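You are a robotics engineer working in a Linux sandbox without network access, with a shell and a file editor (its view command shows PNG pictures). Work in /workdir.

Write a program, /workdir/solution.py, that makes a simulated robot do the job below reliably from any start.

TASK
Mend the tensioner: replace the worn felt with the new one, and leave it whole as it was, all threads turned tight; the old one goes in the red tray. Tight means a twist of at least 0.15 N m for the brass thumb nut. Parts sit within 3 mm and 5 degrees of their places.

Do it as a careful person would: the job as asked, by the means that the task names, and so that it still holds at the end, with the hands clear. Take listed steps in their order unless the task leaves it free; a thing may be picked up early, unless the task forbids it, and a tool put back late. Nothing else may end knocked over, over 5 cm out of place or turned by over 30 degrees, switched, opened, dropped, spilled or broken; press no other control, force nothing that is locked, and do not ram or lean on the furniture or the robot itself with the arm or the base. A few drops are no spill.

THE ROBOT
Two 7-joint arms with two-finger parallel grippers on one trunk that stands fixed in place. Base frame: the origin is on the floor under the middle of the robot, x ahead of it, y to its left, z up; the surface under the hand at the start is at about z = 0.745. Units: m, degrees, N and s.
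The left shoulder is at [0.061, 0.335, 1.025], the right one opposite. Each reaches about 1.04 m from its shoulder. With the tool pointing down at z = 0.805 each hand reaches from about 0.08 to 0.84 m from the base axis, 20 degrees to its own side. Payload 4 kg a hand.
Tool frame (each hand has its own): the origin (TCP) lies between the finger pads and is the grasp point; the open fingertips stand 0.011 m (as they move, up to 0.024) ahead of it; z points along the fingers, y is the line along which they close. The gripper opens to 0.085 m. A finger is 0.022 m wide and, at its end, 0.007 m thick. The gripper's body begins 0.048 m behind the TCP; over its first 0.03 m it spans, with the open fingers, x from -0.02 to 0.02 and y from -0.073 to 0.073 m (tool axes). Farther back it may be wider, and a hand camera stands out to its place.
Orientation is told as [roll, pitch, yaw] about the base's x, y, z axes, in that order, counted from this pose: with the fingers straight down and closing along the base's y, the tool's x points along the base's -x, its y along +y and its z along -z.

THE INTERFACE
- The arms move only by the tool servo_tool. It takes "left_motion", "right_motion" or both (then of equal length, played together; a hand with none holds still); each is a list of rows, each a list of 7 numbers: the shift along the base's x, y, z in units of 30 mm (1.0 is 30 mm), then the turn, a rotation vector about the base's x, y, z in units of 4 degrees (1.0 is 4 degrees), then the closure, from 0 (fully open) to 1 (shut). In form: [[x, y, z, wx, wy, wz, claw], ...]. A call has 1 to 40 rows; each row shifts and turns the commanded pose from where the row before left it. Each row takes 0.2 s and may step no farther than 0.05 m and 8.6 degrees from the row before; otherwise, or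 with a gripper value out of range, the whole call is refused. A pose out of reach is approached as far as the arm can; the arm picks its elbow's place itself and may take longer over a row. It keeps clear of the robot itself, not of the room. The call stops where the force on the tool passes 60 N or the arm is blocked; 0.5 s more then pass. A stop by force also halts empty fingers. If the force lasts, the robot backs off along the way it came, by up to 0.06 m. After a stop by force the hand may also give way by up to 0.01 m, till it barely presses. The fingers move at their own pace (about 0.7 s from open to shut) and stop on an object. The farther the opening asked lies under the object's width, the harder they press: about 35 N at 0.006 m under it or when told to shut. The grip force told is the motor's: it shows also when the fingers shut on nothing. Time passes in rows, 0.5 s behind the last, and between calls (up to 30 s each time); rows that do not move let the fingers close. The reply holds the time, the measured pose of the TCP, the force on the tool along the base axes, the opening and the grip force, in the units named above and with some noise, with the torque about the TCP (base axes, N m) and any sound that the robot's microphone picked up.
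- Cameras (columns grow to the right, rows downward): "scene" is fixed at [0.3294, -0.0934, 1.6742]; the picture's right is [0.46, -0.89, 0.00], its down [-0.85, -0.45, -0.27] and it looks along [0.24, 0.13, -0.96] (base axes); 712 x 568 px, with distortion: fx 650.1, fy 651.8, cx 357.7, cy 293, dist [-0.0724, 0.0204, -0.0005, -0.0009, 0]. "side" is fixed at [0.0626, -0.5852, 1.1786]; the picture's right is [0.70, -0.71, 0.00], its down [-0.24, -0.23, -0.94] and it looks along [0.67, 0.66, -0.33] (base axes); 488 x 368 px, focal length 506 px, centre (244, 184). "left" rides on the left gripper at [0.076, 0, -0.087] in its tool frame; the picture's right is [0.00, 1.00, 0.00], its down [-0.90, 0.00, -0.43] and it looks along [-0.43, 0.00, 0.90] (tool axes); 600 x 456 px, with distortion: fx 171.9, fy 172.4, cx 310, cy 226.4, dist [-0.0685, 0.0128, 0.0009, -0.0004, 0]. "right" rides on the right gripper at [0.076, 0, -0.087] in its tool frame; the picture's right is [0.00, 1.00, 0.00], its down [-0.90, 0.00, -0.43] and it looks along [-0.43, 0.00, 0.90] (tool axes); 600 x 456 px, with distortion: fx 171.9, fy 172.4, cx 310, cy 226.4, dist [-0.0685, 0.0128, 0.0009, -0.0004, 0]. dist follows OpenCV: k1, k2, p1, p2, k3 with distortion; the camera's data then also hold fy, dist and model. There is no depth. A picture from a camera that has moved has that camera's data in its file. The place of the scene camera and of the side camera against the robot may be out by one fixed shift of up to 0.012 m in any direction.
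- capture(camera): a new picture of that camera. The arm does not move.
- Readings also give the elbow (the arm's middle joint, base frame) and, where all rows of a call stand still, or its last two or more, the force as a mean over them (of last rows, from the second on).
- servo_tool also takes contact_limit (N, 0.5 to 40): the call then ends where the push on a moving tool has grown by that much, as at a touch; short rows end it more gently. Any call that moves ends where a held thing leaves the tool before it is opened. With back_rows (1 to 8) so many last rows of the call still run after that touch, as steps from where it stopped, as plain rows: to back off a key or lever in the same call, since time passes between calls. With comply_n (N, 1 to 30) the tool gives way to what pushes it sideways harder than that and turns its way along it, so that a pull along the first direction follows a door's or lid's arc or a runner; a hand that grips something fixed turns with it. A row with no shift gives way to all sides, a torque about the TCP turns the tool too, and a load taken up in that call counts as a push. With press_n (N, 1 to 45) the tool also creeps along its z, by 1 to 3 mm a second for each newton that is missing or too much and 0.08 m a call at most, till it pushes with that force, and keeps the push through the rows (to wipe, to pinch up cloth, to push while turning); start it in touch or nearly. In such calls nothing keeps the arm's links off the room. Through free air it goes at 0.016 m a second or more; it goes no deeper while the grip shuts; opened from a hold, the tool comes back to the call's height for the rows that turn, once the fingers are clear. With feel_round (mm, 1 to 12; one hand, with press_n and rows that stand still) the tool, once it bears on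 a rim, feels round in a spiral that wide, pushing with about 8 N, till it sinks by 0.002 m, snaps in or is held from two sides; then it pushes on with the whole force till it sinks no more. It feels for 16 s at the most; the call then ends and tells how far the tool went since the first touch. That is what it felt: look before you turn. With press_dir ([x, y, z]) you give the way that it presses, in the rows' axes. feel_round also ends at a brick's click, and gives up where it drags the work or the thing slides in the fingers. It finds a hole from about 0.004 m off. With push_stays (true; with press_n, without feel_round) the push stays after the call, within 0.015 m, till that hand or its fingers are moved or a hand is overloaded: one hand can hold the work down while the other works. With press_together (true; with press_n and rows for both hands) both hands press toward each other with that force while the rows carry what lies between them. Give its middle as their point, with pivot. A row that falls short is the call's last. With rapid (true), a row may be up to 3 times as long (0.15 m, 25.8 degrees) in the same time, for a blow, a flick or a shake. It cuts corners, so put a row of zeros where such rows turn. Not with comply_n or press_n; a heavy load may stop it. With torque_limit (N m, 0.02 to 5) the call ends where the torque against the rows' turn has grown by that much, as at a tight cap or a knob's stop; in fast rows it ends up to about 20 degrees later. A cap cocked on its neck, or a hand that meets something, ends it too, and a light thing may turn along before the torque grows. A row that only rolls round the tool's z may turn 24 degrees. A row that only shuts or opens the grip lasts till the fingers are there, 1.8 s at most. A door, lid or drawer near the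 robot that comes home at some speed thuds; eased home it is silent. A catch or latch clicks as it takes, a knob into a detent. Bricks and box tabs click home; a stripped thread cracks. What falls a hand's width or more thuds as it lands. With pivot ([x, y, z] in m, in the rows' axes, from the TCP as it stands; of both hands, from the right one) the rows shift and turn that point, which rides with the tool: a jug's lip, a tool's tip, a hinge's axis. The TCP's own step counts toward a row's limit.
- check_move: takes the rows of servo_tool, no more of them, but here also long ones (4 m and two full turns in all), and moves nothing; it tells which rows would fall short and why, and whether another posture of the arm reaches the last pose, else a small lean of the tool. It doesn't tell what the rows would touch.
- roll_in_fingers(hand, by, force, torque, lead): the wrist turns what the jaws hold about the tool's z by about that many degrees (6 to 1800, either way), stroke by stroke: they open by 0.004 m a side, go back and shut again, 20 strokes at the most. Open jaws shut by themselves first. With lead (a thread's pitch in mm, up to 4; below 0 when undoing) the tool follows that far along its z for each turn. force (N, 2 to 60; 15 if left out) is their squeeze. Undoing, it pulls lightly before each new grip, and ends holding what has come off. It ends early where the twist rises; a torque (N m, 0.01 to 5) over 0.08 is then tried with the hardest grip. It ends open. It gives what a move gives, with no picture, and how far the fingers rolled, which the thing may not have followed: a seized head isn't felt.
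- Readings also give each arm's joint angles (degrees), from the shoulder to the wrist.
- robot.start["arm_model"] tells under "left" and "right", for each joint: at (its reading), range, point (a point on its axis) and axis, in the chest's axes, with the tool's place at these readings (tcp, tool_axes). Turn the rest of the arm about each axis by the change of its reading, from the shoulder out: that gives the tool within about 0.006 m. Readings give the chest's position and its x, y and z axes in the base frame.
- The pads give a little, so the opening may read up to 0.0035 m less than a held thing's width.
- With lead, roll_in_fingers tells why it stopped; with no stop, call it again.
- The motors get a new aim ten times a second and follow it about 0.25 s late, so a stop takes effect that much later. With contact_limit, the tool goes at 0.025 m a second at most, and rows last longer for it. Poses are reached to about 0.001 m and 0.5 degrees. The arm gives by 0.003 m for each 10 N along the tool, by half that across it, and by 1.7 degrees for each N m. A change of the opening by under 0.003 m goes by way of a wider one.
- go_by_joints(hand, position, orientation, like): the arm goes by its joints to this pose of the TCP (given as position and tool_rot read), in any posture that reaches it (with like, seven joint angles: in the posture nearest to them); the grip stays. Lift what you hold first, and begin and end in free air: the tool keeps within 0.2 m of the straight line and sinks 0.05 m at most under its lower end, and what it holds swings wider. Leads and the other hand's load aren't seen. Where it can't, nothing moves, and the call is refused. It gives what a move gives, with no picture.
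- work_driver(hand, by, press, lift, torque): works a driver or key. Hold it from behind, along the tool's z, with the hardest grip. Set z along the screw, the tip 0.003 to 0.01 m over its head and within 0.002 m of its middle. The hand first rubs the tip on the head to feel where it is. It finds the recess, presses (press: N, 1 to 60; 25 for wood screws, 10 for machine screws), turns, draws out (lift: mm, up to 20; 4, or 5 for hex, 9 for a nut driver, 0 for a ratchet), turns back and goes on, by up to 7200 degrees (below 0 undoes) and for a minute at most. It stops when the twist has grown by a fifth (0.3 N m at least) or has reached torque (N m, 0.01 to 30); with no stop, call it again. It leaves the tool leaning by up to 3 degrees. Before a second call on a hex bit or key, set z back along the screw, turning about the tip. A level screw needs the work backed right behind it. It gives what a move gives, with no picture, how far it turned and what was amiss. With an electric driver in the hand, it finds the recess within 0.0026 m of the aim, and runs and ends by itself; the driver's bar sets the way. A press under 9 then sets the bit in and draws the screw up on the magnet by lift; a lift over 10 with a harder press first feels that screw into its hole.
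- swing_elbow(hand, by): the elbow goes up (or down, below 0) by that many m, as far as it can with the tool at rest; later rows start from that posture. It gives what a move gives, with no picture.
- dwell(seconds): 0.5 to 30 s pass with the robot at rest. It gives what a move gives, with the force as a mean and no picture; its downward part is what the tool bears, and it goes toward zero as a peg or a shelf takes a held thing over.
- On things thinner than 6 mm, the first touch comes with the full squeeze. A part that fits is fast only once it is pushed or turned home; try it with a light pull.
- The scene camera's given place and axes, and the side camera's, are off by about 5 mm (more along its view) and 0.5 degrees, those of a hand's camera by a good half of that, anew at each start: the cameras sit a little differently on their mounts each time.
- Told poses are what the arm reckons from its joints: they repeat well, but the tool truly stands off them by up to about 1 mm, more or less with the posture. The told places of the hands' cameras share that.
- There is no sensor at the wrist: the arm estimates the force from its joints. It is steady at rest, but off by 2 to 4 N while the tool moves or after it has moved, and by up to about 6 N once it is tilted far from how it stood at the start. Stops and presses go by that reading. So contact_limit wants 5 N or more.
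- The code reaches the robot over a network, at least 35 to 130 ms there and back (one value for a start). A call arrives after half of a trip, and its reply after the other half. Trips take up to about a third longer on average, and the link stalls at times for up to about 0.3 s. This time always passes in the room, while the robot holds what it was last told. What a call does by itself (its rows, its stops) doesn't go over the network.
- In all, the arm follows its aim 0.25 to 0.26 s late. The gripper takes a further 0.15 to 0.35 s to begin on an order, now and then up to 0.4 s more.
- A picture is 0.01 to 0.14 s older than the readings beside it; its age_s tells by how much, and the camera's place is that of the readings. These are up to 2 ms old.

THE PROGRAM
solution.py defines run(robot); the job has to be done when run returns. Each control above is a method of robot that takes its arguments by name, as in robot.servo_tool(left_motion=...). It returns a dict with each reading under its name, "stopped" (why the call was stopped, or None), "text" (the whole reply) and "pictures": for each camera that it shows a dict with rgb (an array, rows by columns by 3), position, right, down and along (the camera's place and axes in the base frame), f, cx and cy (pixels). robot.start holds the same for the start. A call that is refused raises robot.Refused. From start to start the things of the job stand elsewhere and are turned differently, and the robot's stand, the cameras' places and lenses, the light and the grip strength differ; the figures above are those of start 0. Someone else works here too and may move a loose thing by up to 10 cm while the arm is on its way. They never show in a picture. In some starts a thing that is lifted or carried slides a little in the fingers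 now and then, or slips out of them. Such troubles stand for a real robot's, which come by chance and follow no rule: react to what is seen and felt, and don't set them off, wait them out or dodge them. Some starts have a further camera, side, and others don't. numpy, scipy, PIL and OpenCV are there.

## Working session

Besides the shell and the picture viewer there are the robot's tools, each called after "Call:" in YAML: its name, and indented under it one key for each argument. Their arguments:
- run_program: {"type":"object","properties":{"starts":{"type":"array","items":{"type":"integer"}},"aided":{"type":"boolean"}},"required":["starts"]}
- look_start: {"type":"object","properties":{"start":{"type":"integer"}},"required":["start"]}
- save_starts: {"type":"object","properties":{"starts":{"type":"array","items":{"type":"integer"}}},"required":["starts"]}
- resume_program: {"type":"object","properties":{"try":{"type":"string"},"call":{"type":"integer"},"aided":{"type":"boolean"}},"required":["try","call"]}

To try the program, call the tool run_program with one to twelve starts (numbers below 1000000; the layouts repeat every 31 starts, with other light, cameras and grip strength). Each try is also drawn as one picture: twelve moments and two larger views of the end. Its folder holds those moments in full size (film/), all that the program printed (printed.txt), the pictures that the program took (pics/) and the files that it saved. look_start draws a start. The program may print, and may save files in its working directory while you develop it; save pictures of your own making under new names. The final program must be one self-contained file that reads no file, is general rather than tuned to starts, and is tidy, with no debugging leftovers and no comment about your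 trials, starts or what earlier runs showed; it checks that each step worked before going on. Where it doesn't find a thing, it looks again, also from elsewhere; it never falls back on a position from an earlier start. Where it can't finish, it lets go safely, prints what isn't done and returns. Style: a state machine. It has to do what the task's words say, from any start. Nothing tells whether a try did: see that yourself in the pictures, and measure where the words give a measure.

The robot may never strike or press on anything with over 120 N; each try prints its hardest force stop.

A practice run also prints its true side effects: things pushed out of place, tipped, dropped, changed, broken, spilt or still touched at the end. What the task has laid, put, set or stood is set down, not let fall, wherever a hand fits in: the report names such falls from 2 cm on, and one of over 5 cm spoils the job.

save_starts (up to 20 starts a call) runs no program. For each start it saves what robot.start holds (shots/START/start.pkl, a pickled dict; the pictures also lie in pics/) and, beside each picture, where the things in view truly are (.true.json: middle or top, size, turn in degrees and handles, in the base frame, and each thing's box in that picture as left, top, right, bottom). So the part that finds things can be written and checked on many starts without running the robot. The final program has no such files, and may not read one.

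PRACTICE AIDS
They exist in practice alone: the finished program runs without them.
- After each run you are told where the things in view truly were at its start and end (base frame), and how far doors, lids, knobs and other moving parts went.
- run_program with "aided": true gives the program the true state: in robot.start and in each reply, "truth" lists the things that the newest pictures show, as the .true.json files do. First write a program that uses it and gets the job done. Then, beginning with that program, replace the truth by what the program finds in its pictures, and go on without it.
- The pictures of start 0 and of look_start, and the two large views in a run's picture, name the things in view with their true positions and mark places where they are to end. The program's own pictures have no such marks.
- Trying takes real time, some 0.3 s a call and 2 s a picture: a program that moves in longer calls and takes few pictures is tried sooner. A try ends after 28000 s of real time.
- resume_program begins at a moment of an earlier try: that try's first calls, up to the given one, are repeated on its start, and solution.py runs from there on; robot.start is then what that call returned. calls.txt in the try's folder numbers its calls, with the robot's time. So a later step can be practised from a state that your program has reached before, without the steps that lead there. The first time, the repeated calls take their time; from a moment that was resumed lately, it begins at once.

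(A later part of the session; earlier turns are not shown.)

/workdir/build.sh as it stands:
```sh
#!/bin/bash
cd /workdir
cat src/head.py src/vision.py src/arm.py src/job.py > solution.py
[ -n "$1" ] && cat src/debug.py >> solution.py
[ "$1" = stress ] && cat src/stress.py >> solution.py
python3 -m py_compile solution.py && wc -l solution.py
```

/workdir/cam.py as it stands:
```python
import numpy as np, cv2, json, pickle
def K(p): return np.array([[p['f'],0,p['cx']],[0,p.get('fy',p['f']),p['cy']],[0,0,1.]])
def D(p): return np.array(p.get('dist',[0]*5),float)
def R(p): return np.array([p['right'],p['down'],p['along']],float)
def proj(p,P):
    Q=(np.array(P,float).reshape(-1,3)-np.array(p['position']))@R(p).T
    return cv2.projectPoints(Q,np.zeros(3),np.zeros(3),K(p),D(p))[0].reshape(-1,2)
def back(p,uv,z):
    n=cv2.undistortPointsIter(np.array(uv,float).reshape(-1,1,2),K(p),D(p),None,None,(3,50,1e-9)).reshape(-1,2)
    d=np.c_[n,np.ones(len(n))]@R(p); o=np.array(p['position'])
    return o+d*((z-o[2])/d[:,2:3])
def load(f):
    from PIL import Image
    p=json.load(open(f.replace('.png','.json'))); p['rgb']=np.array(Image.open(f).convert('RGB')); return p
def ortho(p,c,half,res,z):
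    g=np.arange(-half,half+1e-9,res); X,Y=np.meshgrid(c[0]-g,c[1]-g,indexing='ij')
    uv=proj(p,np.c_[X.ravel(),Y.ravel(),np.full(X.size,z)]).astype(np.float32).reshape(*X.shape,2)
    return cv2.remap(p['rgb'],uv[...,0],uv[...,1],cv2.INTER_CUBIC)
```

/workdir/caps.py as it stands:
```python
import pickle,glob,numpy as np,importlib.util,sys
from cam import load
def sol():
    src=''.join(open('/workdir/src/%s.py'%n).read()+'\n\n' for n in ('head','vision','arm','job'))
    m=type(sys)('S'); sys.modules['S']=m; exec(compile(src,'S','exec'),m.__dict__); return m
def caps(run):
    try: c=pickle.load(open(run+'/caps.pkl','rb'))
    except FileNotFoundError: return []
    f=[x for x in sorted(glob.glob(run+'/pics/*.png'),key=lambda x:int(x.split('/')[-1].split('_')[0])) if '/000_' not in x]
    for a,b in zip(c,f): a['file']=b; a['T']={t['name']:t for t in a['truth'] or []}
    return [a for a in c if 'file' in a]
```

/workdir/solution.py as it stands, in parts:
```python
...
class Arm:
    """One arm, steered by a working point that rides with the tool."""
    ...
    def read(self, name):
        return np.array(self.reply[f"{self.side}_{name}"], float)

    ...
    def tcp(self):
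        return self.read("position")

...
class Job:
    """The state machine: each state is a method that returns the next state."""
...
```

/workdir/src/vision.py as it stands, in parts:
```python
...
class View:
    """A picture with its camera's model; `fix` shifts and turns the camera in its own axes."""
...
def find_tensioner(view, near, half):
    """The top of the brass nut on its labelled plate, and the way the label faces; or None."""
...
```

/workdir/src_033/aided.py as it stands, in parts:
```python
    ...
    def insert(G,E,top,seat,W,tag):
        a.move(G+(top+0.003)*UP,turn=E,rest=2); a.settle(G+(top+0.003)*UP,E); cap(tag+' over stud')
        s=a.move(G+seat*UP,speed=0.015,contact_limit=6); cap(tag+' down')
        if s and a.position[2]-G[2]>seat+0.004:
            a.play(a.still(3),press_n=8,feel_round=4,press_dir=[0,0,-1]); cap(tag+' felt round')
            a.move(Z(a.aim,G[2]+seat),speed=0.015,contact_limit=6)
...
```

Call:
run_program:
  starts: [200,201,202,203,204,205,206,207,208,209,210,211]

```text
start 200: the program ran to its end; ended at 588 s after 252 calls; force stops 0; side effects: none; picture: runs/034_start200/film.png
truly, at the start (base frame, m): new felt middle [0.604, 0.216, 0.766], turned -81.0 degrees; sprung pressure disc middle [0.72, 0.06, 0.772], turned -90.0 degrees; brass thumb nut middle [0.72, 0.06, 0.786], turned -90.0 degrees; worn felt middle [0.72, 0.06, 0.762], turned -90.0 degrees; scrap dish top [0.622, 0.045, 0.749], turned -128.0 degrees; felt holder middle [0.604, 0.216, 0.759], turned -81.0 degrees; red tray middle [0.622, 0.045, 0.755], turned -128.0 degrees; coil turns tester middle [0.665, -0.392, 0.802], turned 0.0 degrees; tensioner leaflet middle [0.883, 0.09, 0.878], turned -85.0 degrees
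truly, at the end (base frame, m): new felt middle [0.72, 0.06, 0.762], turned -93.0 degrees; sprung pressure disc middle [0.72, 0.06, 0.772], turned -92.0 degrees; brass thumb nut middle [0.72, 0.06, 0.786], turned -2.0 degrees; worn felt middle [0.62, 0.046, 0.752], turned -96.0 degrees; scrap dish top [0.623, 0.045, 0.749], turned -128.0 degrees; red tray middle [0.623, 0.045, 0.755], turned -128.0 degrees; felt holder middle [0.604, 0.216, 0.759], turned -81.0 degrees; tensioner leaflet middle [0.883, 0.09, 0.878], turned -85.0 degrees; tester power slider middle [0.615, -0.47, 0.783], slid to 0.0 (shut 0.0, open 0.018); coil turns tester middle [0.665, -0.392, 0.802], turned 0.0 degrees
truly, parts that move: tester power slider slides from 0 (shut) to 18 (open) mm: 0 at the start, 0 to 0 on the way, 0 at the end
done: undo the thumb nut
done: take the thumb nut off
done: take the pressure disc off
done: put the worn felt in the tray
done: fit the new felt
done: fit the pressure disc
done: put the thumb nut on
done: turn the thumb nut tight

start 201: the program ran to its end; ended at 681 s after 353 calls; force stops 0; side effects: none; picture: runs/034_start201/film.png
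truly, at the start (base frame, m): new felt middle [0.563, 0.117, 0.766], turned -115.0 degrees; sprung pressure disc middle [0.67, 0.01, 0.772], turned -90.0 degrees; brass thumb nut middle [0.67, 0.01, 0.786], turned -90.0 degrees; worn felt middle [0.67, 0.01, 0.762], turned -90.0 degrees; scrap dish top [0.62, -0.22, 0.749], turned -90.0 degrees; coil turns tester middle [0.615, -0.442, 0.802], turned 0.0 degrees; tester power slider middle [0.565, -0.52, 0.783], slid to 0.0 (shut 0.0, open 0.018); red tray middle [0.62, -0.22, 0.755], turned -90.0 degrees; blue test button middle [0.639, -0.52, 0.776], slid to -0.0 (shut 0.0, open 0.003); felt holder middle [0.563, 0.117, 0.759], turned -115.0 degrees
truly, at the end (base frame, m): new felt middle [0.669, 0.011, 0.762], turned -121.0 degrees; sprung pressure disc middle [0.67, 0.01, 0.772], turned -42.0 degrees; brass thumb nut middle [0.67, 0.01, 0.786], turned -7.0 degrees; worn felt middle [0.615, -0.21, 0.752], turned 5.0 degrees; scrap dish top [0.617, -0.22, 0.749], turned -89.0 degrees; felt holder middle [0.563, 0.117, 0.759], turned -115.0 degrees; tensioner leaflet middle [0.852, -0.008, 0.878], turned -101.0 degrees; red tray middle [0.617, -0.22, 0.755], turned -89.0 degrees; tester power slider middle [0.565, -0.52, 0.783], slid to 0.0 (shut 0.0, open 0.018); coil turns tester middle [0.615, -0.442, 0.802], turned 0.0 degrees; blue test button middle [0.639, -0.52, 0.776], slid to -0.0 (shut 0.0, open 0.003)
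truly, parts that move: tester power slider slides from 0 (shut) to 18 (open) mm: 0 at the start, 0 to 0 on the way, 0 at the end; blue test button slides from 0 (shut) to 3 (open) mm: -0 at the start, -0 to -0 on the way, -0 at the end
done: undo the thumb nut
done: take the thumb nut off
done: take the pressure disc off
the worn felt slipped out; trying again
done: put the worn felt in the tray
done: fit the new felt
the pressure disc slipped out; trying again
the pressure disc slipped out; trying again
the pressure disc is not to be seen the right way up; trying again
the pressure disc is not in the fingers; trying again
the pressure disc lies upside down; trying again
done: fit the pressure disc
done: put the thumb nut on
done: turn the thumb nut tight

start 202: the program ran to its end; ended at 510 s after 234 calls; force stops 0; side effects: none; picture: runs/034_start202/film.png
truly, at the start (base frame, m): new felt middle [0.696, 0.218, 0.766], turned -80.0 degrees; sprung pressure disc middle [0.72, 0.06, 0.772], turned -90.0 degrees; brass thumb nut middle [0.72, 0.06, 0.786], turned -90.0 degrees; scrap dish top [0.67, -0.17, 0.749], turned -90.0 degrees; red tray middle [0.67, -0.17, 0.755], turned -90.0 degrees; felt holder middle [0.696, 0.218, 0.759], turned -80.0 degrees; coil turns tester middle [0.665, -0.393, 0.802], turned 0.0 degrees
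truly, at the end (base frame, m): new felt middle [0.72, 0.06, 0.762], turned -93.0 degrees; sprung pressure disc middle [0.719, 0.06, 0.772], turned -91.0 degrees; brass thumb nut middle [0.72, 0.06, 0.786], turned -1.0 degrees; worn felt middle [0.668, -0.164, 0.752], turned -108.0 degrees; scrap dish top [0.669, -0.171, 0.749], turned -90.0 degrees; felt holder middle [0.696, 0.218, 0.759], turned -80.0 degrees; red tray middle [0.669, -0.171, 0.755], turned -90.0 degrees; tensioner leaflet middle [0.939, 0.032, 0.878], turned -101.0 degrees; tester power slider middle [0.615, -0.47, 0.783], slid to 0.0 (shut 0.0, open 0.018); coil turns tester middle [0.665, -0.393, 0.802], turned 0.0 degrees
truly, parts that move: tester power slider slides from 0 (shut) to 18 (open) mm: 0 at the start, 0 to 0 on the way, 0 at the end; blue test button slides from 0 (shut) to 3 (open) mm: -0 at the start, -0 to -0 on the way, -0 at the end
done: undo the thumb nut
done: take the thumb nut off
done: take the pressure disc off
done: put the worn felt in the tray
done: fit the new felt
done: fit the pressure disc
done: put the thumb nut on
done: turn the thumb nut tight

start 203: the program ran to its end; ended at 470 s after 227 calls; force stops 0; side effects: none; picture: runs/034_start203/film.png
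truly, at the start (base frame, m): new felt middle [0.646, 0.344, 0.766], turned -111.0 degrees; sprung pressure disc middle [0.72, 0.16, 0.772], turned -90.0 degrees; brass thumb nut middle [0.72, 0.16, 0.786], turned -90.0 degrees; worn felt middle [0.72, 0.16, 0.762], turned -90.0 degrees; scrap dish top [0.67, -0.07, 0.749], turned -90.0 degrees; coil turns tester middle [0.665, -0.293, 0.802], turned 0.0 degrees; red tray middle [0.67, -0.07, 0.755], turned -90.0 degrees; tester power slider middle [0.615, -0.37, 0.783], slid to 0.0 (shut 0.0, open 0.018); felt holder middle [0.646, 0.344, 0.759], turned -111.0 degrees; blue test button middle [0.689, -0.37, 0.776], slid to -0.0 (shut 0.0, open 0.003)
truly, at the end (base frame, m): new felt middle [0.72, 0.159, 0.762], turned -126.0 degrees; sprung pressure disc middle [0.72, 0.16, 0.772], turned -88.0 degrees; brass thumb nut middle [0.72, 0.16, 0.786], turned -117.0 degrees; worn felt middle [0.671, -0.07, 0.752], turned -107.0 degrees; scrap dish top [0.671, -0.071, 0.749], turned -90.0 degrees; felt holder middle [0.646, 0.344, 0.759], turned -111.0 degrees; red tray middle [0.671, -0.071, 0.755], turned -90.0 degrees; tensioner leaflet middle [0.912, 0.198, 0.878], turned -75.0 degrees; tester power slider middle [0.615, -0.37, 0.783], slid to 0.0 (shut 0.0, open 0.018)
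truly, parts that move: tester power slider slides from 0 (shut) to 18 (open) mm: 0 at the start, 0 to 0 on the way, 0 at the end; blue test button slides from 0 (shut) to 3 (open) mm: -0 at the start, -0 to -0 on the way, -0 at the end
done: undo the thumb nut
done: take the thumb nut off
done: take the pressure disc off
done: put the worn felt in the tray
done: fit the new felt
done: fit the pressure disc
done: put the thumb nut on
done: turn the thumb nut tight

start 204: the program ran to its end; ended at 493 s after 256 calls; force stops 0; side effects: none; picture: runs/034_start204/film.png
truly, at the start (base frame, m): new felt middle [0.61, 0.426, 0.766], turned -90.0 degrees; sprung pressure disc middle [0.72, 0.16, 0.772], turned -90.0 degrees; brass thumb nut middle [0.72, 0.16, 0.786], turned -90.0 degrees; scrap dish top [0.67, -0.07, 0.749], turned -90.0 degrees; felt holder middle [0.61, 0.426, 0.759], turned -90.0 degrees; red tray middle [0.67, -0.07, 0.755], turned -90.0 degrees; coil turns tester middle [0.665, -0.293, 0.802], turned 0.0 degrees; tester power slider middle [0.615, -0.37, 0.783], slid to 0.0 (shut 0.0, open 0.018)
truly, at the end (base frame, m): new felt middle [0.72, 0.16, 0.762], turned -115.0 degrees; sprung pressure disc middle [0.719, 0.16, 0.772], turned -90.0 degrees; brass thumb nut middle [0.72, 0.16, 0.786], turned -112.0 degrees; worn felt middle [0.673, -0.068, 0.752], turned -105.0 degrees; scrap dish top [0.67, -0.07, 0.749], turned -90.0 degrees; red tray middle [0.67, -0.07, 0.755], turned -90.0 degrees; tensioner leaflet middle [0.925, 0.137, 0.878], turned -76.0 degrees; felt holder middle [0.61, 0.426, 0.759], turned -90.0 degrees; tester power slider middle [0.615, -0.37, 0.783], slid to 0.0 (shut 0.0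, open 0.018); coil turns tester middle [0.665, -0.293, 0.802], turned 0.0 degrees
truly, parts that move: tester power slider slides from 0 (shut) to 18 (open) mm: 0 at the start, 0 to 0 on the way, 0 at the end; blue test button slides from 0 (shut) to 3 (open) mm: -0 at the start, -0 to -0 on the way, -0 at the end
done: undo the thumb nut
done: take the thumb nut off
done: take the pressure disc off
done: put the worn felt in the tray
the new felt has shifted in the fingers; trying again
done: fit the new felt
the pressure disc is not in the fingers; trying again
done: fit the pressure disc
done: put the thumb nut on
done: turn the thumb nut tight

start 205: the program ran to its end; ended at 453 s after 250 calls; force stops 0; side effects: none; picture: runs/034_start205/film.png
truly, at the start (base frame, m): new felt middle [0.579, 0.35, 0.766], turned -105.0 degrees; sprung pressure disc middle [0.62, 0.11, 0.772], turned -90.0 degrees; brass thumb nut middle [0.62, 0.11, 0.786], turned -90.0 degrees; worn felt middle [0.62, 0.11, 0.762], turned -90.0 degrees; scrap dish top [0.57, -0.12, 0.749], turned -90.0 degrees; red tray middle [0.57, -0.12, 0.755], turned -90.0 degrees; coil turns tester middle [0.565, -0.343, 0.802], turned 0.0 degrees; felt holder middle [0.579, 0.35, 0.759], turned -105.0 degrees; blue test button middle [0.589, -0.42, 0.776], slid to -0.0 (shut 0.0, open 0.003)
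truly, at the end (base frame, m): new felt middle [0.621, 0.11, 0.762], turned -129.0 degrees; sprung pressure disc middle [0.62, 0.11, 0.772], turned -91.0 degrees; brass thumb nut middle [0.62, 0.11, 0.786], turned 1.0 degrees; worn felt middle [0.568, -0.119, 0.752], turned -111.0 degrees; scrap dish top [0.57, -0.121, 0.749], turned -90.0 degrees; red tray middle [0.57, -0.121, 0.755], turned -90.0 degrees; felt holder middle [0.579, 0.35, 0.759], turned -105.0 degrees; tester power slider middle [0.515, -0.42, 0.783], slid to 0.0 (shut 0.0, open 0.018); tensioner leaflet middle [0.876, 0.177, 0.878], turned -87.0 degrees; coil turns tester middle [0.565, -0.343, 0.802], turned 0.0 degrees; blue test button middle [0.589, -0.42, 0.776], slid to -0.0 (shut 0.0, open 0.003)
truly, parts that move: blue test button slides from 0 (shut) to 3 (open) mm: -0 at the start, -0 to -0 on the way, -0 at the end; tester power slider slides from 0 (shut) to 18 (open) mm: 0 at the start, 0 to 0 on the way, 0 at the end
done: undo the thumb nut
the thumb nut slipped out; trying again
done: take the thumb nut off
done: take the pressure disc off
done: put the worn felt in the tray
done: fit the new felt
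done: fit the pressure disc
done: put the thumb nut on
done: turn the thumb nut tight

start 206: the program ran to its end; ended at 536 s after 258 calls; force stops 0; side effects: none; picture: runs/034_start206/film.png
truly, at the start (base frame, m): new felt middle [0.589, 0.308, 0.766], turned -59.0 degrees; sprung pressure disc middle [0.67, 0.11, 0.772], turned -90.0 degrees; brass thumb nut middle [0.67, 0.11, 0.786], turned -90.0 degrees; worn felt middle [0.67, 0.11, 0.762], turned -90.0 degrees; scrap dish top [0.62, -0.12, 0.749], turned -90.0 degrees; red tray middle [0.62, -0.12, 0.755], turned -90.0 degrees; felt holder middle [0.589, 0.308, 0.759], turned -59.0 degrees; coil turns tester middle [0.615, -0.343, 0.802], turned 0.0 degrees
truly, at the end (base frame, m): new felt middle [0.67, 0.11, 0.762], turned 73.0 degrees; sprung pressure disc middle [0.67, 0.11, 0.772], turned -90.0 degrees; brass thumb nut middle [0.67, 0.11, 0.786], turned -117.0 degrees; worn felt middle [0.621, -0.121, 0.752], turned -109.0 degrees; scrap dish top [0.62, -0.12, 0.749], turned -90.0 degrees; felt holder middle [0.589, 0.308, 0.759], turned -59.0 degrees; tensioner leaflet middle [0.855, 0.12, 0.878], turned -104.0 degrees; red tray middle [0.62, -0.12, 0.755], turned -90.0 degrees; tester power slider middle [0.565, -0.42, 0.783], slid to 0.0 (shut 0.0, open 0.018); coil turns tester middle [0.615, -0.343, 0.802], turned 0.0 degrees; blue test button middle [0.639, -0.42, 0.776], slid to -0.0 (shut 0.0, open 0.003)
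truly, parts that move: tester power slider slides from 0 (shut) to 18 (open) mm: 0 at the start, 0 to 0 on the way, 0 at the end; blue test button slides from 0 (shut) to 3 (open) mm: -0 at the start, -0 to -0 on the way, -0 at the end
done: undo the thumb nut
done: take the thumb nut off
done: take the pressure disc off
done: put the worn felt in the tray
the new felt has shifted in the fingers; trying again
done: fit the new felt
done: fit the pressure disc
done: put the thumb nut on
done: turn the thumb nut tight

start 207: the program ran to its end; ended at 440 s after 240 calls; force stops 0; side effects: none; picture: runs/034_start207/film.png
truly, at the start (base frame, m): new felt middle [0.653, 0.285, 0.766], turned -87.0 degrees; sprung pressure disc middle [0.67, 0.11, 0.772], turned -90.0 degrees; brass thumb nut middle [0.67, 0.11, 0.786], turned -90.0 degrees; worn felt middle [0.67, 0.11, 0.762], turned -90.0 degrees; scrap dish top [0.62, -0.12, 0.749], turned -90.0 degrees; red tray middle [0.62, -0.12, 0.755], turned -90.0 degrees; coil turns tester middle [0.615, -0.343, 0.802], turned 0.0 degrees; felt holder middle [0.653, 0.285, 0.759], turned -87.0 degrees; tester power slider middle [0.565, -0.42, 0.783], slid to 0.0 (shut 0.0, open 0.018)
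truly, at the end (base frame, m): new felt middle [0.67, 0.11, 0.762], turned -102.0 degrees; sprung pressure disc middle [0.67, 0.11, 0.772], turned -90.0 degrees; brass thumb nut middle [0.67, 0.11, 0.786], turned -119.0 degrees; worn felt middle [0.62, -0.119, 0.752], turned -109.0 degrees; scrap dish top [0.621, -0.121, 0.749], turned -90.0 degrees; felt holder middle [0.653, 0.285, 0.759], turned -87.0 degrees; red tray middle [0.621, -0.121, 0.755], turned -90.0 degrees; tensioner leaflet middle [0.859, 0.182, 0.878], turned -75.0 degrees; tester power slider middle [0.565, -0.42, 0.783], slid to 0.0 (shut 0.0, open 0.018); coil turns tester middle [0.615, -0.343, 0.802], turned 0.0 degrees; blue test button middle [0.639, -0.42, 0.776], slid to -0.0 (shut 0.0, open 0.003)
truly, parts that move: tester power slider slides from 0 (shut) to 18 (open) mm: 0 at the start, 0 to 0 on the way, 0 at the end; blue test button slides from 0 (shut) to 3 (open) mm: -0 at the start, -0 to -0 on the way, -0 at the end
done: undo the thumb nut
done: take the thumb nut off
the pressure disc slipped out; trying again
done: take the pressure disc off
done: put the worn felt in the tray
done: fit the new felt
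done: fit the pressure disc
done: put the thumb nut on
done: turn the thumb nut tight

start 208: the program ran to its end; ended at 427 s after 231 calls; force stops 0; side effects: none; picture: runs/034_start208/film.png
truly, at the start (base frame, m): new felt middle [0.652, 0.377, 0.766], turned -74.0 degrees; sprung pressure disc middle [0.67, 0.16, 0.772], turned -90.0 degrees; brass thumb nut middle [0.67, 0.16, 0.786], turned -90.0 degrees; worn felt middle [0.67, 0.16, 0.762], turned -90.0 degrees; scrap dish top [0.62, -0.07, 0.749], turned -90.0 degrees; felt holder middle [0.652, 0.377, 0.759], turned -74.0 degrees; red tray middle [0.62, -0.07, 0.755], turned -90.0 degrees; tensioner leaflet middle [0.892, 0.179, 0.878], turned -96.0 degrees; coil turns tester middle [0.615, -0.293, 0.802], turned 0.0 degrees
truly, at the end (base frame, m): new felt middle [0.67, 0.16, 0.762], turned -19.0 degrees; sprung pressure disc middle [0.67, 0.161, 0.772], turned -89.0 degrees; brass thumb nut middle [0.67, 0.16, 0.786], turned -113.0 degrees; worn felt middle [0.619, -0.066, 0.752], turned -109.0 degrees; scrap dish top [0.62, -0.07, 0.749], turned -90.0 degrees; felt holder middle [0.651, 0.377, 0.759], turned -74.0 degrees; red tray middle [0.62, -0.07, 0.755], turned -90.0 degrees; tensioner leaflet middle [0.892, 0.179, 0.878], turned -96.0 degrees; tester power slider middle [0.565, -0.37, 0.783], slid to 0.0 (shut 0.0, open 0.018); coil turns tester middle [0.615, -0.293, 0.802], turned 0.0 degrees; blue test button middle [0.639, -0.37, 0.776], slid to -0.0 (shut 0.0, open 0.003)
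truly, parts that move: tester power slider slides from 0 (shut) to 18 (open) mm: 0 at the start, 0 to 0 on the way, 0 at the end; blue test button slides from 0 (shut) to 3 (open) mm: -0 at the start, -0 to -0 on the way, -0 at the end
done: undo the thumb nut
done: take the thumb nut off
done: take the pressure disc off
done: put the worn felt in the tray
done: fit the new felt
done: fit the pressure disc
done: put the thumb nut on
done: turn the thumb nut tight

start 209: the program ran to its end; ended at 9 s after 2 calls; force stops 0; side effects: none; picture: runs/034_start209/film.png
truly, at the start (base frame, m): new felt middle [0.643, 0.325, 0.766], turned -93.0 degrees; sprung pressure disc middle [0.67, 0.11, 0.772], turned -90.0 degrees; brass thumb nut middle [0.67, 0.11, 0.786], turned -90.0 degrees; worn felt middle [0.67, 0.11, 0.762], turned -90.0 degrees; scrap dish top [0.62, -0.12, 0.749], turned -90.0 degrees; red tray middle [0.62, -0.12, 0.755], turned -90.0 degrees; coil turns tester middle [0.615, -0.343, 0.802], turned 0.0 degrees; tester power slider middle [0.565, -0.42, 0.783], slid to 0.0 (shut 0.0, open 0.018); felt holder middle [0.643, 0.325, 0.759], turned -93.0 degrees
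truly, at the end (base frame, m): new felt middle [0.643, 0.325, 0.766], turned -93.0 degrees; sprung pressure disc middle [0.67, 0.11, 0.772], turned -90.0 degrees; brass thumb nut middle [0.67, 0.11, 0.786], turned -90.0 degrees; worn felt middle [0.67, 0.11, 0.762], turned -90.0 degrees; scrap dish top [0.62, -0.12, 0.749], turned -90.0 degrees; tester power slider middle [0.565, -0.42, 0.783], slid to 0.0 (shut 0.0, open 0.018); coil turns tester middle [0.615, -0.343, 0.802], turned 0.0 degrees; blue test button middle [0.639, -0.42, 0.776], slid to -0.0 (shut 0.0, open 0.003)
truly, parts that move: tester power slider slides from 0 (shut) to 18 (open) mm: 0 at the start, 0 to 0 on the way, 0 at the end; blue test button slides from 0 (shut) to 3 (open) mm: -0 at the start, -0 to -0 on the way, -0 at the end
Stopped: the way to the bench is blocked. Not done: undo the thumb nut; take the thumb nut off; take the pressure disc off; put the worn felt in the tray; fit the new felt; fit the pressure disc; put the thumb nut on; turn the thumb nut tight.

start 210: the program ran to its end; ended at 455 s after 239 calls; force stops 0; side effects: none; picture: runs/034_start210/film.png
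truly, at the start (base frame, m): new felt middle [0.608, 0.331, 0.766], turned -126.0 degrees; sprung pressure disc middle [0.62, 0.16, 0.772], turned -90.0 degrees; brass thumb nut middle [0.62, 0.16, 0.786], turned -90.0 degrees; scrap dish top [0.57, -0.07, 0.749], turned -90.0 degrees; felt holder middle [0.608, 0.331, 0.759], turned -126.0 degrees; red tray middle [0.57, -0.07, 0.755], turned -90.0 degrees; coil turns tester middle [0.565, -0.293, 0.802], turned 0.0 degrees; tensioner leaflet middle [0.797, 0.143, 0.878], turned -93.0 degrees; tester power slider middle [0.515, -0.37, 0.783], slid to 0.0 (shut 0.0, open 0.018); blue test button middle [0.589, -0.37, 0.776], slid to -0.0 (shut 0.0, open 0.003)
truly, at the end (base frame, m): new felt middle [0.62, 0.159, 0.762], turned -143.0 degrees; sprung pressure disc middle [0.62, 0.16, 0.772], turned -90.0 degrees; brass thumb nut middle [0.62, 0.16, 0.786], turned -121.0 degrees; worn felt middle [0.572, -0.07, 0.752], turned -109.0 degrees; scrap dish top [0.571, -0.071, 0.749], turned -90.0 degrees; felt holder middle [0.608, 0.331, 0.759], turned -126.0 degrees; tensioner leaflet middle [0.797, 0.143, 0.878], turned -93.0 degrees; red tray middle [0.571, -0.071, 0.755], turned -90.0 degrees; tester power slider middle [0.515, -0.37, 0.783], slid to 0.0 (shut 0.0, open 0.018); coil turns tester middle [0.565, -0.293, 0.802], turned 0.0 degrees; blue test button middle [0.589, -0.37, 0.776], slid to -0.0 (shut 0.0, open 0.003)
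truly, parts that move: tester power slider slides from 0 (shut) to 18 (open) mm: 0 at the start, 0 to 0 on the way, 0 at the end; blue test button slides from 0 (shut) to 3 (open) mm: -0 at the start, -0 to -0 on the way, -0 at the end
done: undo the thumb nut
done: take the thumb nut off
done: take the pressure disc off
done: put the worn felt in the tray
done: fit the new felt
done: fit the pressure disc
the thumb nut is not in the fingers; trying again
done: put the thumb nut on
done: turn the thumb nut tight

start 211: the program ran to its end; ended at 504 s after 262 calls; force stops 0; side effects: none; picture: runs/034_start211/film.png
truly, at the start (base frame, m): new felt middle [0.74, 0.27, 0.766], turned -112.0 degrees; sprung pressure disc middle [0.72, 0.06, 0.772], turned -90.0 degrees; brass thumb nut middle [0.72, 0.06, 0.786], turned -90.0 degrees; scrap dish top [0.623, 0.047, 0.749], turned 107.0 degrees; red tray middle [0.623, 0.047, 0.755], turned 107.0 degrees; felt holder middle [0.74, 0.27, 0.759], turned -112.0 degrees; coil turns tester middle [0.665, -0.393, 0.802], turned 0.0 degrees
truly, at the end (base frame, m): new felt middle [0.72, 0.059, 0.762], turned -121.0 degrees; sprung pressure disc middle [0.72, 0.06, 0.772], turned -91.0 degrees; brass thumb nut middle [0.72, 0.06, 0.786], turned -1.0 degrees; worn felt middle [0.625, 0.05, 0.752], turned -95.0 degrees; scrap dish top [0.625, 0.047, 0.749], turned 107.0 degrees; red tray middle [0.625, 0.047, 0.755], turned 107.0 degrees; felt holder middle [0.74, 0.27, 0.759], turned -112.0 degrees; tensioner leaflet middle [0.951, 0.143, 0.878], turned -94.0 degrees; tester power slider middle [0.615, -0.47, 0.783], slid to 0.0 (shut 0.0, open 0.018); coil turns tester middle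 [0.665, -0.393, 0.802], turned 0.0 degrees
truly, parts that move: tester power slider slides from 0 (shut) to 18 (open) mm: 0 at the start, 0 to 0 on the way, 0 at the end
done: undo the thumb nut
the thumb nut slipped out; trying again
done: take the thumb nut off
done: take the pressure disc off
done: put the worn felt in the tray
done: fit the new felt
done: fit the pressure disc
the thumb nut has shifted in the fingers; trying again
done: put the thumb nut on
done: turn the thumb nut tight
```

```bash
cd /workdir && cat runs/034_start209/calls.txt; cat runs/034_start209/printed.txt; ls runs/034_start209 runs/034_start209/film runs/034_start209/pics
```

```text
1 4.2 s servo_tool
2 9.1 s go_by_joints
Stopped: the way to the bench is blocked. Not done: undo the thumb nut; take the thumb nut off; take the pressure disc off; put the worn felt in the tray; fit the new felt; fit the pressure disc; put the thumb nut on; turn the thumb nut tight.
runs/034_start209:
calls.txt
film
film.png
pics
printed.txt
solution.py

runs/034_start209/film:
00_0s.png
01_0s.png
02_0s.png
03_9s.png
04_9s.png
05_9s.png
06_9s.png
07_9s.png
08_9s.png
09_9s.png
10_9s.png
11_9s.png

runs/034_start209/pics:
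000_left.json
000_left.png
000_right.json
000_right.png
000_scene.json
000_scene.png
000_side.json
000_side.png
```

View /workdir/runs/034_start209/film.png

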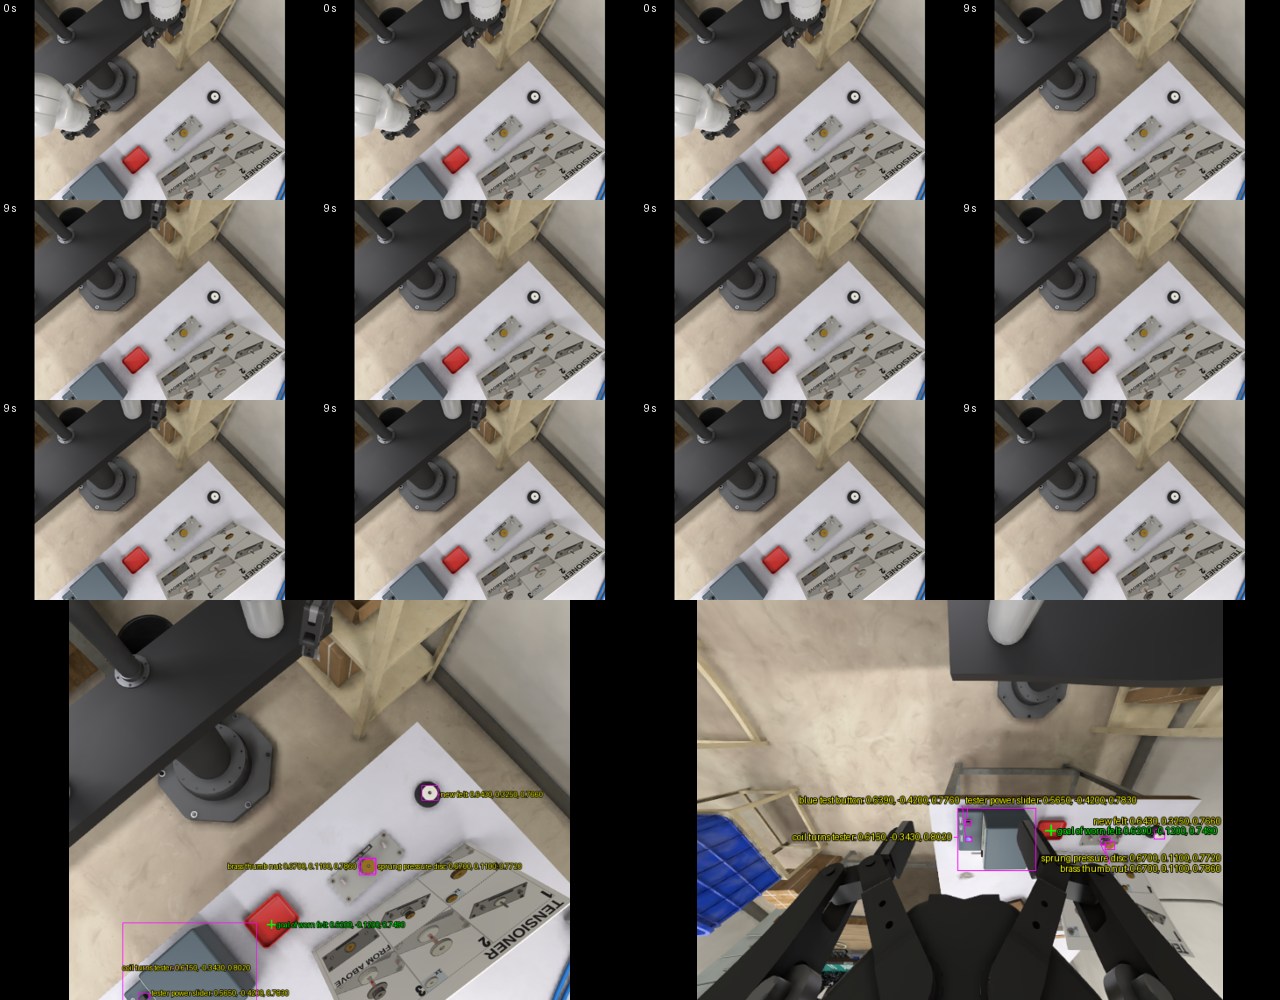

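```bash
cd /workdir && cat > v/t14.py <<'EOF'
import sys; sys.path.insert(0,'/workdir')
from caps import *
S=sol()
for c in ('scene','side','left','right'):
    v=S.View(load('runs/034_start209/pics/000_%s.png'%c))
    print(c,v.origin.round(2),S.find_tensioner(v,S.BENCH,0.5))
EOF
python3 v/t14.py; ls shots | wc -l
```

```text
scene [0.63 0.02 1.69] (array([0.664, 0.122, 0.793]), array([-1.0000000e+00,  1.2246468e-16,  0.0000000e+00]))
side [ 0.15 -0.53  1.08] None
left [0.32 0.23 1.18] None
right [ 0.37 -0.1   1.13] None
51
```

View /workdir/runs/034_start209/pics/000_scene.png

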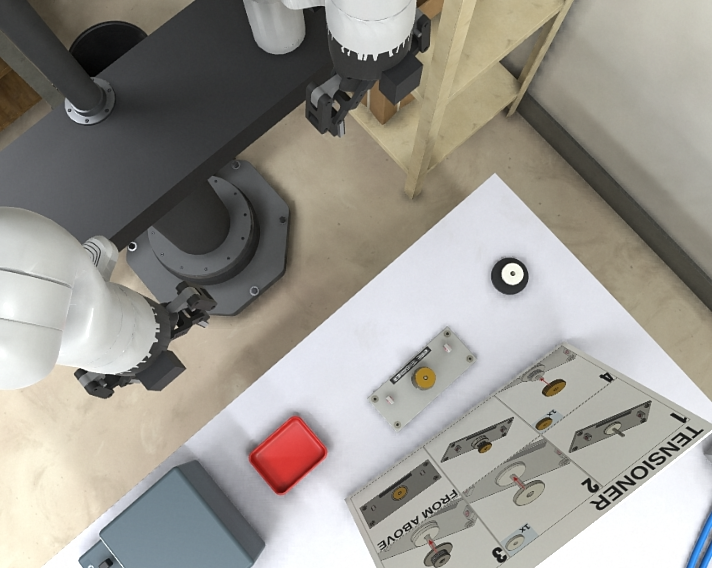

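```bash
cd /workdir && cp solution.py final_034.py && ./build.sh debug && cat >> solution.py <<'EOF'
def _cal(self):
    return None
Job.calibrate=_cal
_call=Arm.call
def _c(self,control,**k):
    print('ARGS',{a:np.round(b,3).tolist() for a,b in k.items()},'from',self.read('joint angles').tolist(),self.tcp.tolist(),self.read('tool_rot').tolist(),self.read('elbow').tolist())
    r=_call(self,control,**k); print(self.reply['text']); return r
Arm.call=_c
EOF
```

```text
1390 solution.py
```

Call:
run_program:
  starts: [209]
  aided: true

```text
start 209: the program ran to its end; ended at 9 s after 2 calls; force stops 0; side effects: none; picture: runs/035_start209/film.png
truly, at the start (base frame, m): new felt middle [0.643, 0.325, 0.766], turned -93.0 degrees; sprung pressure disc middle [0.67, 0.11, 0.772], turned -90.0 degrees; brass thumb nut middle [0.67, 0.11, 0.786], turned -90.0 degrees; worn felt middle [0.67, 0.11, 0.762], turned -90.0 degrees; scrap dish top [0.62, -0.12, 0.749], turned -90.0 degrees; red tray middle [0.62, -0.12, 0.755], turned -90.0 degrees; coil turns tester middle [0.615, -0.343, 0.802], turned 0.0 degrees; tester power slider middle [0.565, -0.42, 0.783], slid to 0.0 (shut 0.0, open 0.018); felt holder middle [0.643, 0.325, 0.759], turned -93.0 degrees
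truly, at the end (base frame, m): new felt middle [0.643, 0.325, 0.766], turned -93.0 degrees; sprung pressure disc middle [0.67, 0.11, 0.772], turned -90.0 degrees; brass thumb nut middle [0.67, 0.11, 0.786], turned -90.0 degrees; worn felt middle [0.67, 0.11, 0.762], turned -90.0 degrees; scrap dish top [0.62, -0.12, 0.749], turned -90.0 degrees; tester power slider middle [0.565, -0.42, 0.783], slid to 0.0 (shut 0.0, open 0.018); coil turns tester middle [0.615, -0.343, 0.802], turned 0.0 degrees; blue test button middle [0.639, -0.42, 0.776], slid to -0.0 (shut 0.0, open 0.003)
truly, parts that move: tester power slider slides from 0 (shut) to 18 (open) mm: 0 at the start, 0 to 0 on the way, 0 at the end; blue test button slides from 0 (shut) to 3 (open) mm: -0 at the start, -0 to -0 on the way, -0 at the end
ARGS {'position': [0.588, 0.148, 0.93], 'like': [-149.15, -41.231, -152.425, 71.25, -18.728, 71.85, -139.539], 'orientation': [0.0, 0.0, -43.844]} from [128.1, -21.5, 89.1, 93.2, 21.5, 87.2, 139.8] [0.3973, 0.232, 1.097] [-0.1, -0.1, 0.0] [0.1611, 0.4398, 1.4191]
clock: 9.1
left_position: [0.3593, 0.248, 1.1506]
left_tool_rot: [-12.5, 4.1, 32.2]
left_force: [-0.4, 0.5, -2.4]
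left_torque: [-0.21, -0.02, -0.04]
left_finger_gap: 0.0853
left_grip_force: 0.0
left_joint angles: [90.4, -20.2, 61.9, 94.4, 8.2, 86.3, 118.9]
left_elbow: [0.0702, 0.4699, 1.4222]
right_position: [0.3594, -0.4202, 1.1004]
right_tool_rot: [0.0, 0.0, -0.1]
right_force: [-0.9, 0.2, -0.3]
right_torque: [-0.11, -0.3, -0.08]
right_finger_gap: 0.0853
right_grip_force: 0.0
right_joint angles: [-90.4, 17.9, -93.9, 94.9, 17.9, 86.5, 175.0]
right_elbow: [0.047, -0.453, 1.427]
the left upper arm leant on something, up to 41 N
chest position: [0.0, -0.0, 1.0249]
chest axes: [[1.0, 0.0, 0.0], [0.0, 1.0, 0.0], [0.0, 0.0, 1.0]]
hardest press of base, trunk or arm so far: 40 N
stops so far: 1
stopped (left hand): the arm was blocked (upper arm on something outside); the commanded pose is now the measured one
Stopped: the way to the bench is blocked. Not done: undo the thumb nut; take the thumb nut off; take the pressure disc off; put the worn felt in the tray; fit the new felt; fit the pressure disc; put the thumb nut on; turn the thumb nut tight.
left 8 setbacks 0
```

```bash
cd /workdir && cat > v/post.py <<'EOF'
import pickle,glob,numpy as np
np.set_printoptions(linewidth=200,suppress=True,precision=2)
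fs=sorted(glob.glob('shots/*/start.pkl'),key=lambda f:int(f.split('/')[1]))
s=pickle.load(open(fs[0],'rb'))
for side in ('left','right'): print(side,s['arm_model'][side]['range'])
for f in fs:
    s=pickle.load(open(f,'rb'))
    print(f.split('/')[1].rjust(4),*[ '%s %s el %s |'%(np.round(s[k+'_joint angles']).astype(int),np.round(s[k+'_position'],2),np.round(s[k+'_elbow'][:2],2)) for k in ('left','right')])
EOF
python3 v/post.py
```

```text
left [[-175.0, 175.0], [-126.0, 126.0], [-175.0, 175.0], [2.0, 145.0], [-175.0, 175.0], [-117.0, 117.0], [-175.0, 175.0]]
right [[-175.0, 175.0], [-126.0, 126.0], [-175.0, 175.0], [2.0, 145.0], [-175.0, 175.0], [-117.0, 117.0], [-175.0, 175.0]]
   0 [  9  21  -7  84   2  76 164] [0.5  0.22 1.03] el [0.21 0.31] | [-38  30 -60  85  26  80 157] [ 0.5  -0.34  1.03] el [ 0.22 -0.46] |
   1 [-10  16 -24  86   6  79 166] [0.47 0.27 1.06] el [0.17 0.36] | [-10  31 -47  80  22  79 144] [ 0.51 -0.19  1.02] el [ 0.27 -0.38] |
   2 [  35   32   59   79  -27   84 -157] [0.54 0.32 1.03] el [0.25 0.21] | [  3  21 -37  80  13  83 140] [ 0.44 -0.12  1.07] el [ 0.21 -0.33] |
   3 [ -7  19 -26  80   8  83 161] [0.48 0.25 1.08] el [0.19 0.35] | [ -3  31 -40  74  20  81 144] [ 0.52 -0.16  1.03] el [ 0.28 -0.35] |
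   4 [  46   20   73   84  -19   90 -154] [0.46 0.36 1.1 ] el [0.17 0.23] | [ 45  18   1  76   0  86 136] [ 0.38 -0.02  1.1 ] el [ 0.16 -0.24] |
   5 [  34   28   64   86  -25   81 -150] [0.5  0.38 1.04] el [0.23 0.22] | [  5  34 -34  74  19  78 142] [ 0.53 -0.12  1.  ] el [ 0.29 -0.32] |
   6 [  5  35 -35  72  19  79 141] [0.53 0.12 1.  ] el [0.3  0.32] | [  36   27   66   96  -25   74 -145] [ 0.47 -0.39  1.  ] el [ 0.22 -0.22] |
   7 [  31   28   51   81  -21   82 -160] [0.53 0.34 1.04] el [0.24 0.23] | [-16  28 -51  78  22  84 146] [ 0.5  -0.21  1.06] el [ 0.24 -0.39] |
   8 [  8  21 -10  82   4  77 162] [0.5  0.21 1.04] el [0.21 0.32] | [-43  41 -74  91  40  79 144] [ 0.5  -0.34  0.98] el [ 0.25 -0.52] |
   9 [  4   6 -14  90   1  85 162] [0.4  0.23 1.1 ] el [0.1  0.33] | [  8  20 -30  76  10  86 142] [ 0.45 -0.12  1.09] el [ 0.2  -0.31] |
  10 [  8  27  -7  79   4  74 164] [0.54 0.22 1.01] el [0.25 0.31] | [-40  34 -66  88  32  78 152] [ 0.5  -0.34  1.01] el [ 0.23 -0.49] |
  11 [  43   27   69   96  -26   75 -150] [0.47 0.35 1.  ] el [0.21 0.2 ] | [ 37  18  -8  89   3  74 135] [ 0.38 -0.04  1.03] el [ 0.17 -0.26] |
  12 [   1   10   26   87   -5   84 -155] [0.42 0.46 1.1 ] el [0.14 0.34] | [ 44  17   0  75   0  88 136] [ 0.38 -0.02  1.11] el [ 0.15 -0.25] |
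  13 [  1   9 -22  91   3  81 157] [0.41 0.21 1.08] el [0.12 0.34] | [ -5  19 -42  86  13  80 142] [ 0.43 -0.15  1.06] el [ 0.19 -0.35] |
  14 [  50   15   62   92  -13   81 -167] [0.44 0.32 1.07] el [0.14 0.25] | [  2  22 -39  83  14  80 139] [ 0.44 -0.12  1.05] el [ 0.21 -0.33] |
  15 [  7  19 -30  82  10  82 144] [0.44 0.13 1.07] el [0.19 0.32] | [-44  43 -78  91  43  81 142] [ 0.5  -0.34  0.98] el [ 0.26 -0.53] |
  16 [-14  18 -31  86   9  79 163] [0.47 0.27 1.06] el [0.18 0.37] | [  1  21 -37  84  13  79 141] [ 0.44 -0.13  1.05] el [ 0.21 -0.33] |
  17 [-54  32 -90  89  32  90 144] [0.43 0.33 1.08] el [0.18 0.52] | [ 22  23 -17  71   7  87 141] [ 0.45 -0.07  1.09] el [ 0.21 -0.27] |
  18 [  33   32   70   86  -30   83 -142] [0.51 0.4  1.03] el [0.26 0.21] | [ 18  22 -21  71   8  89 142] [ 0.45 -0.09  1.1 ] el [ 0.21 -0.29] |
  19 [-32  28 -52  87  22  76 158] [0.5  0.31 1.02] el [0.22 0.44] | [ -1  32 -40  73  20  82 143] [ 0.52 -0.15  1.03] el [ 0.28 -0.34] |
  20 [ -9  12 -16  85   3  83 172] [0.45 0.3  1.09] el [0.14 0.35] | [ 14  20 -24  74   8  87 143] [ 0.45 -0.11  1.09] el [ 0.2 -0.3] |
  21 [  2   9 -21  87   3  85 157] [0.41 0.21 1.1 ] el [0.13 0.33] | [ 21  22 -18  70   7  89 142] [ 0.45 -0.08  1.1 ] el [ 0.21 -0.28] |
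  22 [  12   23   22   85   -9   74 -170] [0.52 0.35 1.01] el [0.22 0.3 ] | [ 14  21 -25  74   9  87 142] [ 0.45 -0.1   1.09] el [ 0.2 -0.3] |
  23 [  13   27   33   81  -15   77 -159] [0.54 0.4  1.02] el [0.25 0.29] | [  7  23 -33  84  12  78 139] [ 0.45 -0.11  1.04] el [ 0.22 -0.32] |
  24 [  32   24   63   77  -22   92 -152] [0.5  0.38 1.1 ] el [0.22 0.24] | [ 14  36 -26  66  15  81 142] [ 0.54 -0.08  1.01] el [ 0.3  -0.27] |
  25 [  15   26   34   84  -15   74 -159] [0.53 0.39 1.  ] el [0.24 0.29] | [  7  33 -31  72  17  80 143] [ 0.53 -0.12  1.01] el [ 0.28 -0.31] |
  26 [  34   27   56   86  -22   78 -156] [0.51 0.35 1.02] el [0.23 0.23] | [  20   20   29   88  -10   74 -169] [ 0.5  -0.34  1.02] el [ 0.2  -0.28] |
  27 [ -3  22 -25  81   9  80 158] [0.5  0.22 1.05] el [0.21 0.34] | [-15  16 -49  88  12  82 145] [ 0.42 -0.18  1.08] el [ 0.17 -0.37] |
  28 [ 19  22 -19  76   7  83 142] [0.45 0.09 1.07] el [0.21 0.28] | [  33   22   67   82  -20   89 -147] [ 0.47 -0.42  1.1 ] el [ 0.2  -0.25] |
  29 [-12  25 -39  84  16  76 152] [0.5  0.22 1.03] el [0.23 0.37] | [  0  32 -40  72  20  82 142] [ 0.52 -0.14  1.03] el [ 0.28 -0.34] |
  30 [-10   8 -33  89   5  84 158] [0.4  0.22 1.1 ] el [0.12 0.35] | [  8  20 -31  78  10  85 142] [ 0.44 -0.12  1.09] el [ 0.2  -0.32] |
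  31 [ 14  13 -14  82   3  85 153] [0.43 0.16 1.1 ] el [0.16 0.31] | [-33  29 -48  91  22  70 160] [ 0.5  -0.34  0.98] el [ 0.22 -0.44] |
  32 [  12   23   22   84   -9   74 -170] [0.52 0.35 1.01] el [0.22 0.3 ] | [ 14  21 -25  75   9  86 142] [ 0.45 -0.1   1.09] el [ 0.21 -0.3 ] |
  33 [  38   22   58   80  -19   87 -161] [0.49 0.33 1.09] el [0.2  0.23] | [ -6  31 -45  74  21  83 143] [ 0.52 -0.17  1.04] el [ 0.27 -0.36] |
  34 [ -7  26 -35  82  15  76 151] [0.5  0.2  1.02] el [0.24 0.36] | [  0  33 -40  73  21  81 141] [ 0.53 -0.14  1.02] el [ 0.29 -0.34] |
  35 [  46   29   74   92  -28   80 -148] [0.48 0.34 1.02] el [0.21 0.19] | [ 15  20 -22  74   7  87 144] [ 0.45 -0.11  1.1 ] el [ 0.2 -0.3] |
  36 [-22  14 -34  82   8  86 168] [0.45 0.3  1.11] el [0.15 0.37] | [ 15  21 -24  71   8  90 142] [ 0.45 -0.1   1.11] el [ 0.2 -0.3] |
  37 [ 20  36 -21  54  12  91 143] [0.54 0.05 1.06] el [0.29 0.25] | [  23   28   63   79  -25   88 -142] [ 0.5  -0.44  1.07] el [ 0.25 -0.26] |
  38 [-18  23 -40  89  15  74 155] [0.48 0.25 1.02] el [0.21 0.38] | [ -3  18 -40  80  11  86 144] [ 0.43 -0.15  1.1 ] el [ 0.18 -0.34] |
  39 [ 12  14 -15  85   4  81 152] [0.43 0.16 1.08] el [0.16 0.31] | [  42   33   69   94  -32   75 -148] [ 0.5  -0.34  0.98] el [ 0.24 -0.18] |
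  40 [  21   20   37   90  -12   74 -163] [0.49 0.37 1.02] el [0.2  0.28] | [ 13  21 -26  74   9  86 142] [ 0.45 -0.1   1.09] el [ 0.2 -0.3] |
  41 [ 10  14 -19  80   4  87 152] [0.43 0.16 1.11] el [0.16 0.32] | [-33  29 -48  91  22  70 160] [ 0.5  -0.34  0.98] el [ 0.22 -0.44] |
  42 [  31   27   60   93  -24   74 -148] [0.49 0.39 1.  ] el [0.23 0.24] | [ 39  18  -6  88   2  74 135] [ 0.37 -0.03  1.03] el [ 0.17 -0.25] |
  43 [  27   32   64   85  -29   81 -142] [0.52 0.42 1.01] el [0.27 0.23] | [ 46  19   1  74   0  87 135] [ 0.38 -0.    1.1 ] el [ 0.16 -0.23] |
  44 [  57   25   77   92  -24   83 -159] [0.46 0.29 1.05] el [0.17 0.18] | [ -3  17 -38  80  10  87 145] [ 0.43 -0.16  1.1 ] el [ 0.18 -0.34] |
  45 [-23  15 -37  82   9  86 166] [0.46 0.29 1.1 ] el [0.15 0.38] | [  0  34 -40  76  21  78 141] [ 0.52 -0.14  1.  ] el [ 0.29 -0.34] |
  46 [  6  26 -22  76  10  79 153] [0.52 0.17 1.04] el [0.25 0.32] | [  33   26   50   94  -21   70 -159] [ 0.5  -0.33  0.98] el [ 0.22 -0.23] |
  47 [-16  30 -50  83  23  78 145] [0.5  0.21 1.02] el [0.25 0.39] | [  0  33 -40  73  20  81 142] [ 0.52 -0.14  1.02] el [ 0.29 -0.34] |
  57 [ 10  18  -4  80   1  82 166] [0.49 0.23 1.07] el [0.19 0.31] | [-41  36 -67  91  34  76 149] [ 0.5  -0.34  0.98] el [ 0.24 -0.5 ] |
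  59 [ 17  21 -22  74   8  86 142] [0.45 0.1  1.09] el [0.21 0.29] | [  34   27   66   92  -25   78 -145] [ 0.48 -0.4   1.02] el [ 0.23 -0.23] |
  61 [-14  28 -46  82  20  79 148] [0.5  0.21 1.03] el [0.24 0.38] | [-21  19 -59  86  17  84 141] [ 0.42 -0.18  1.08] el [ 0.18 -0.39] |
```

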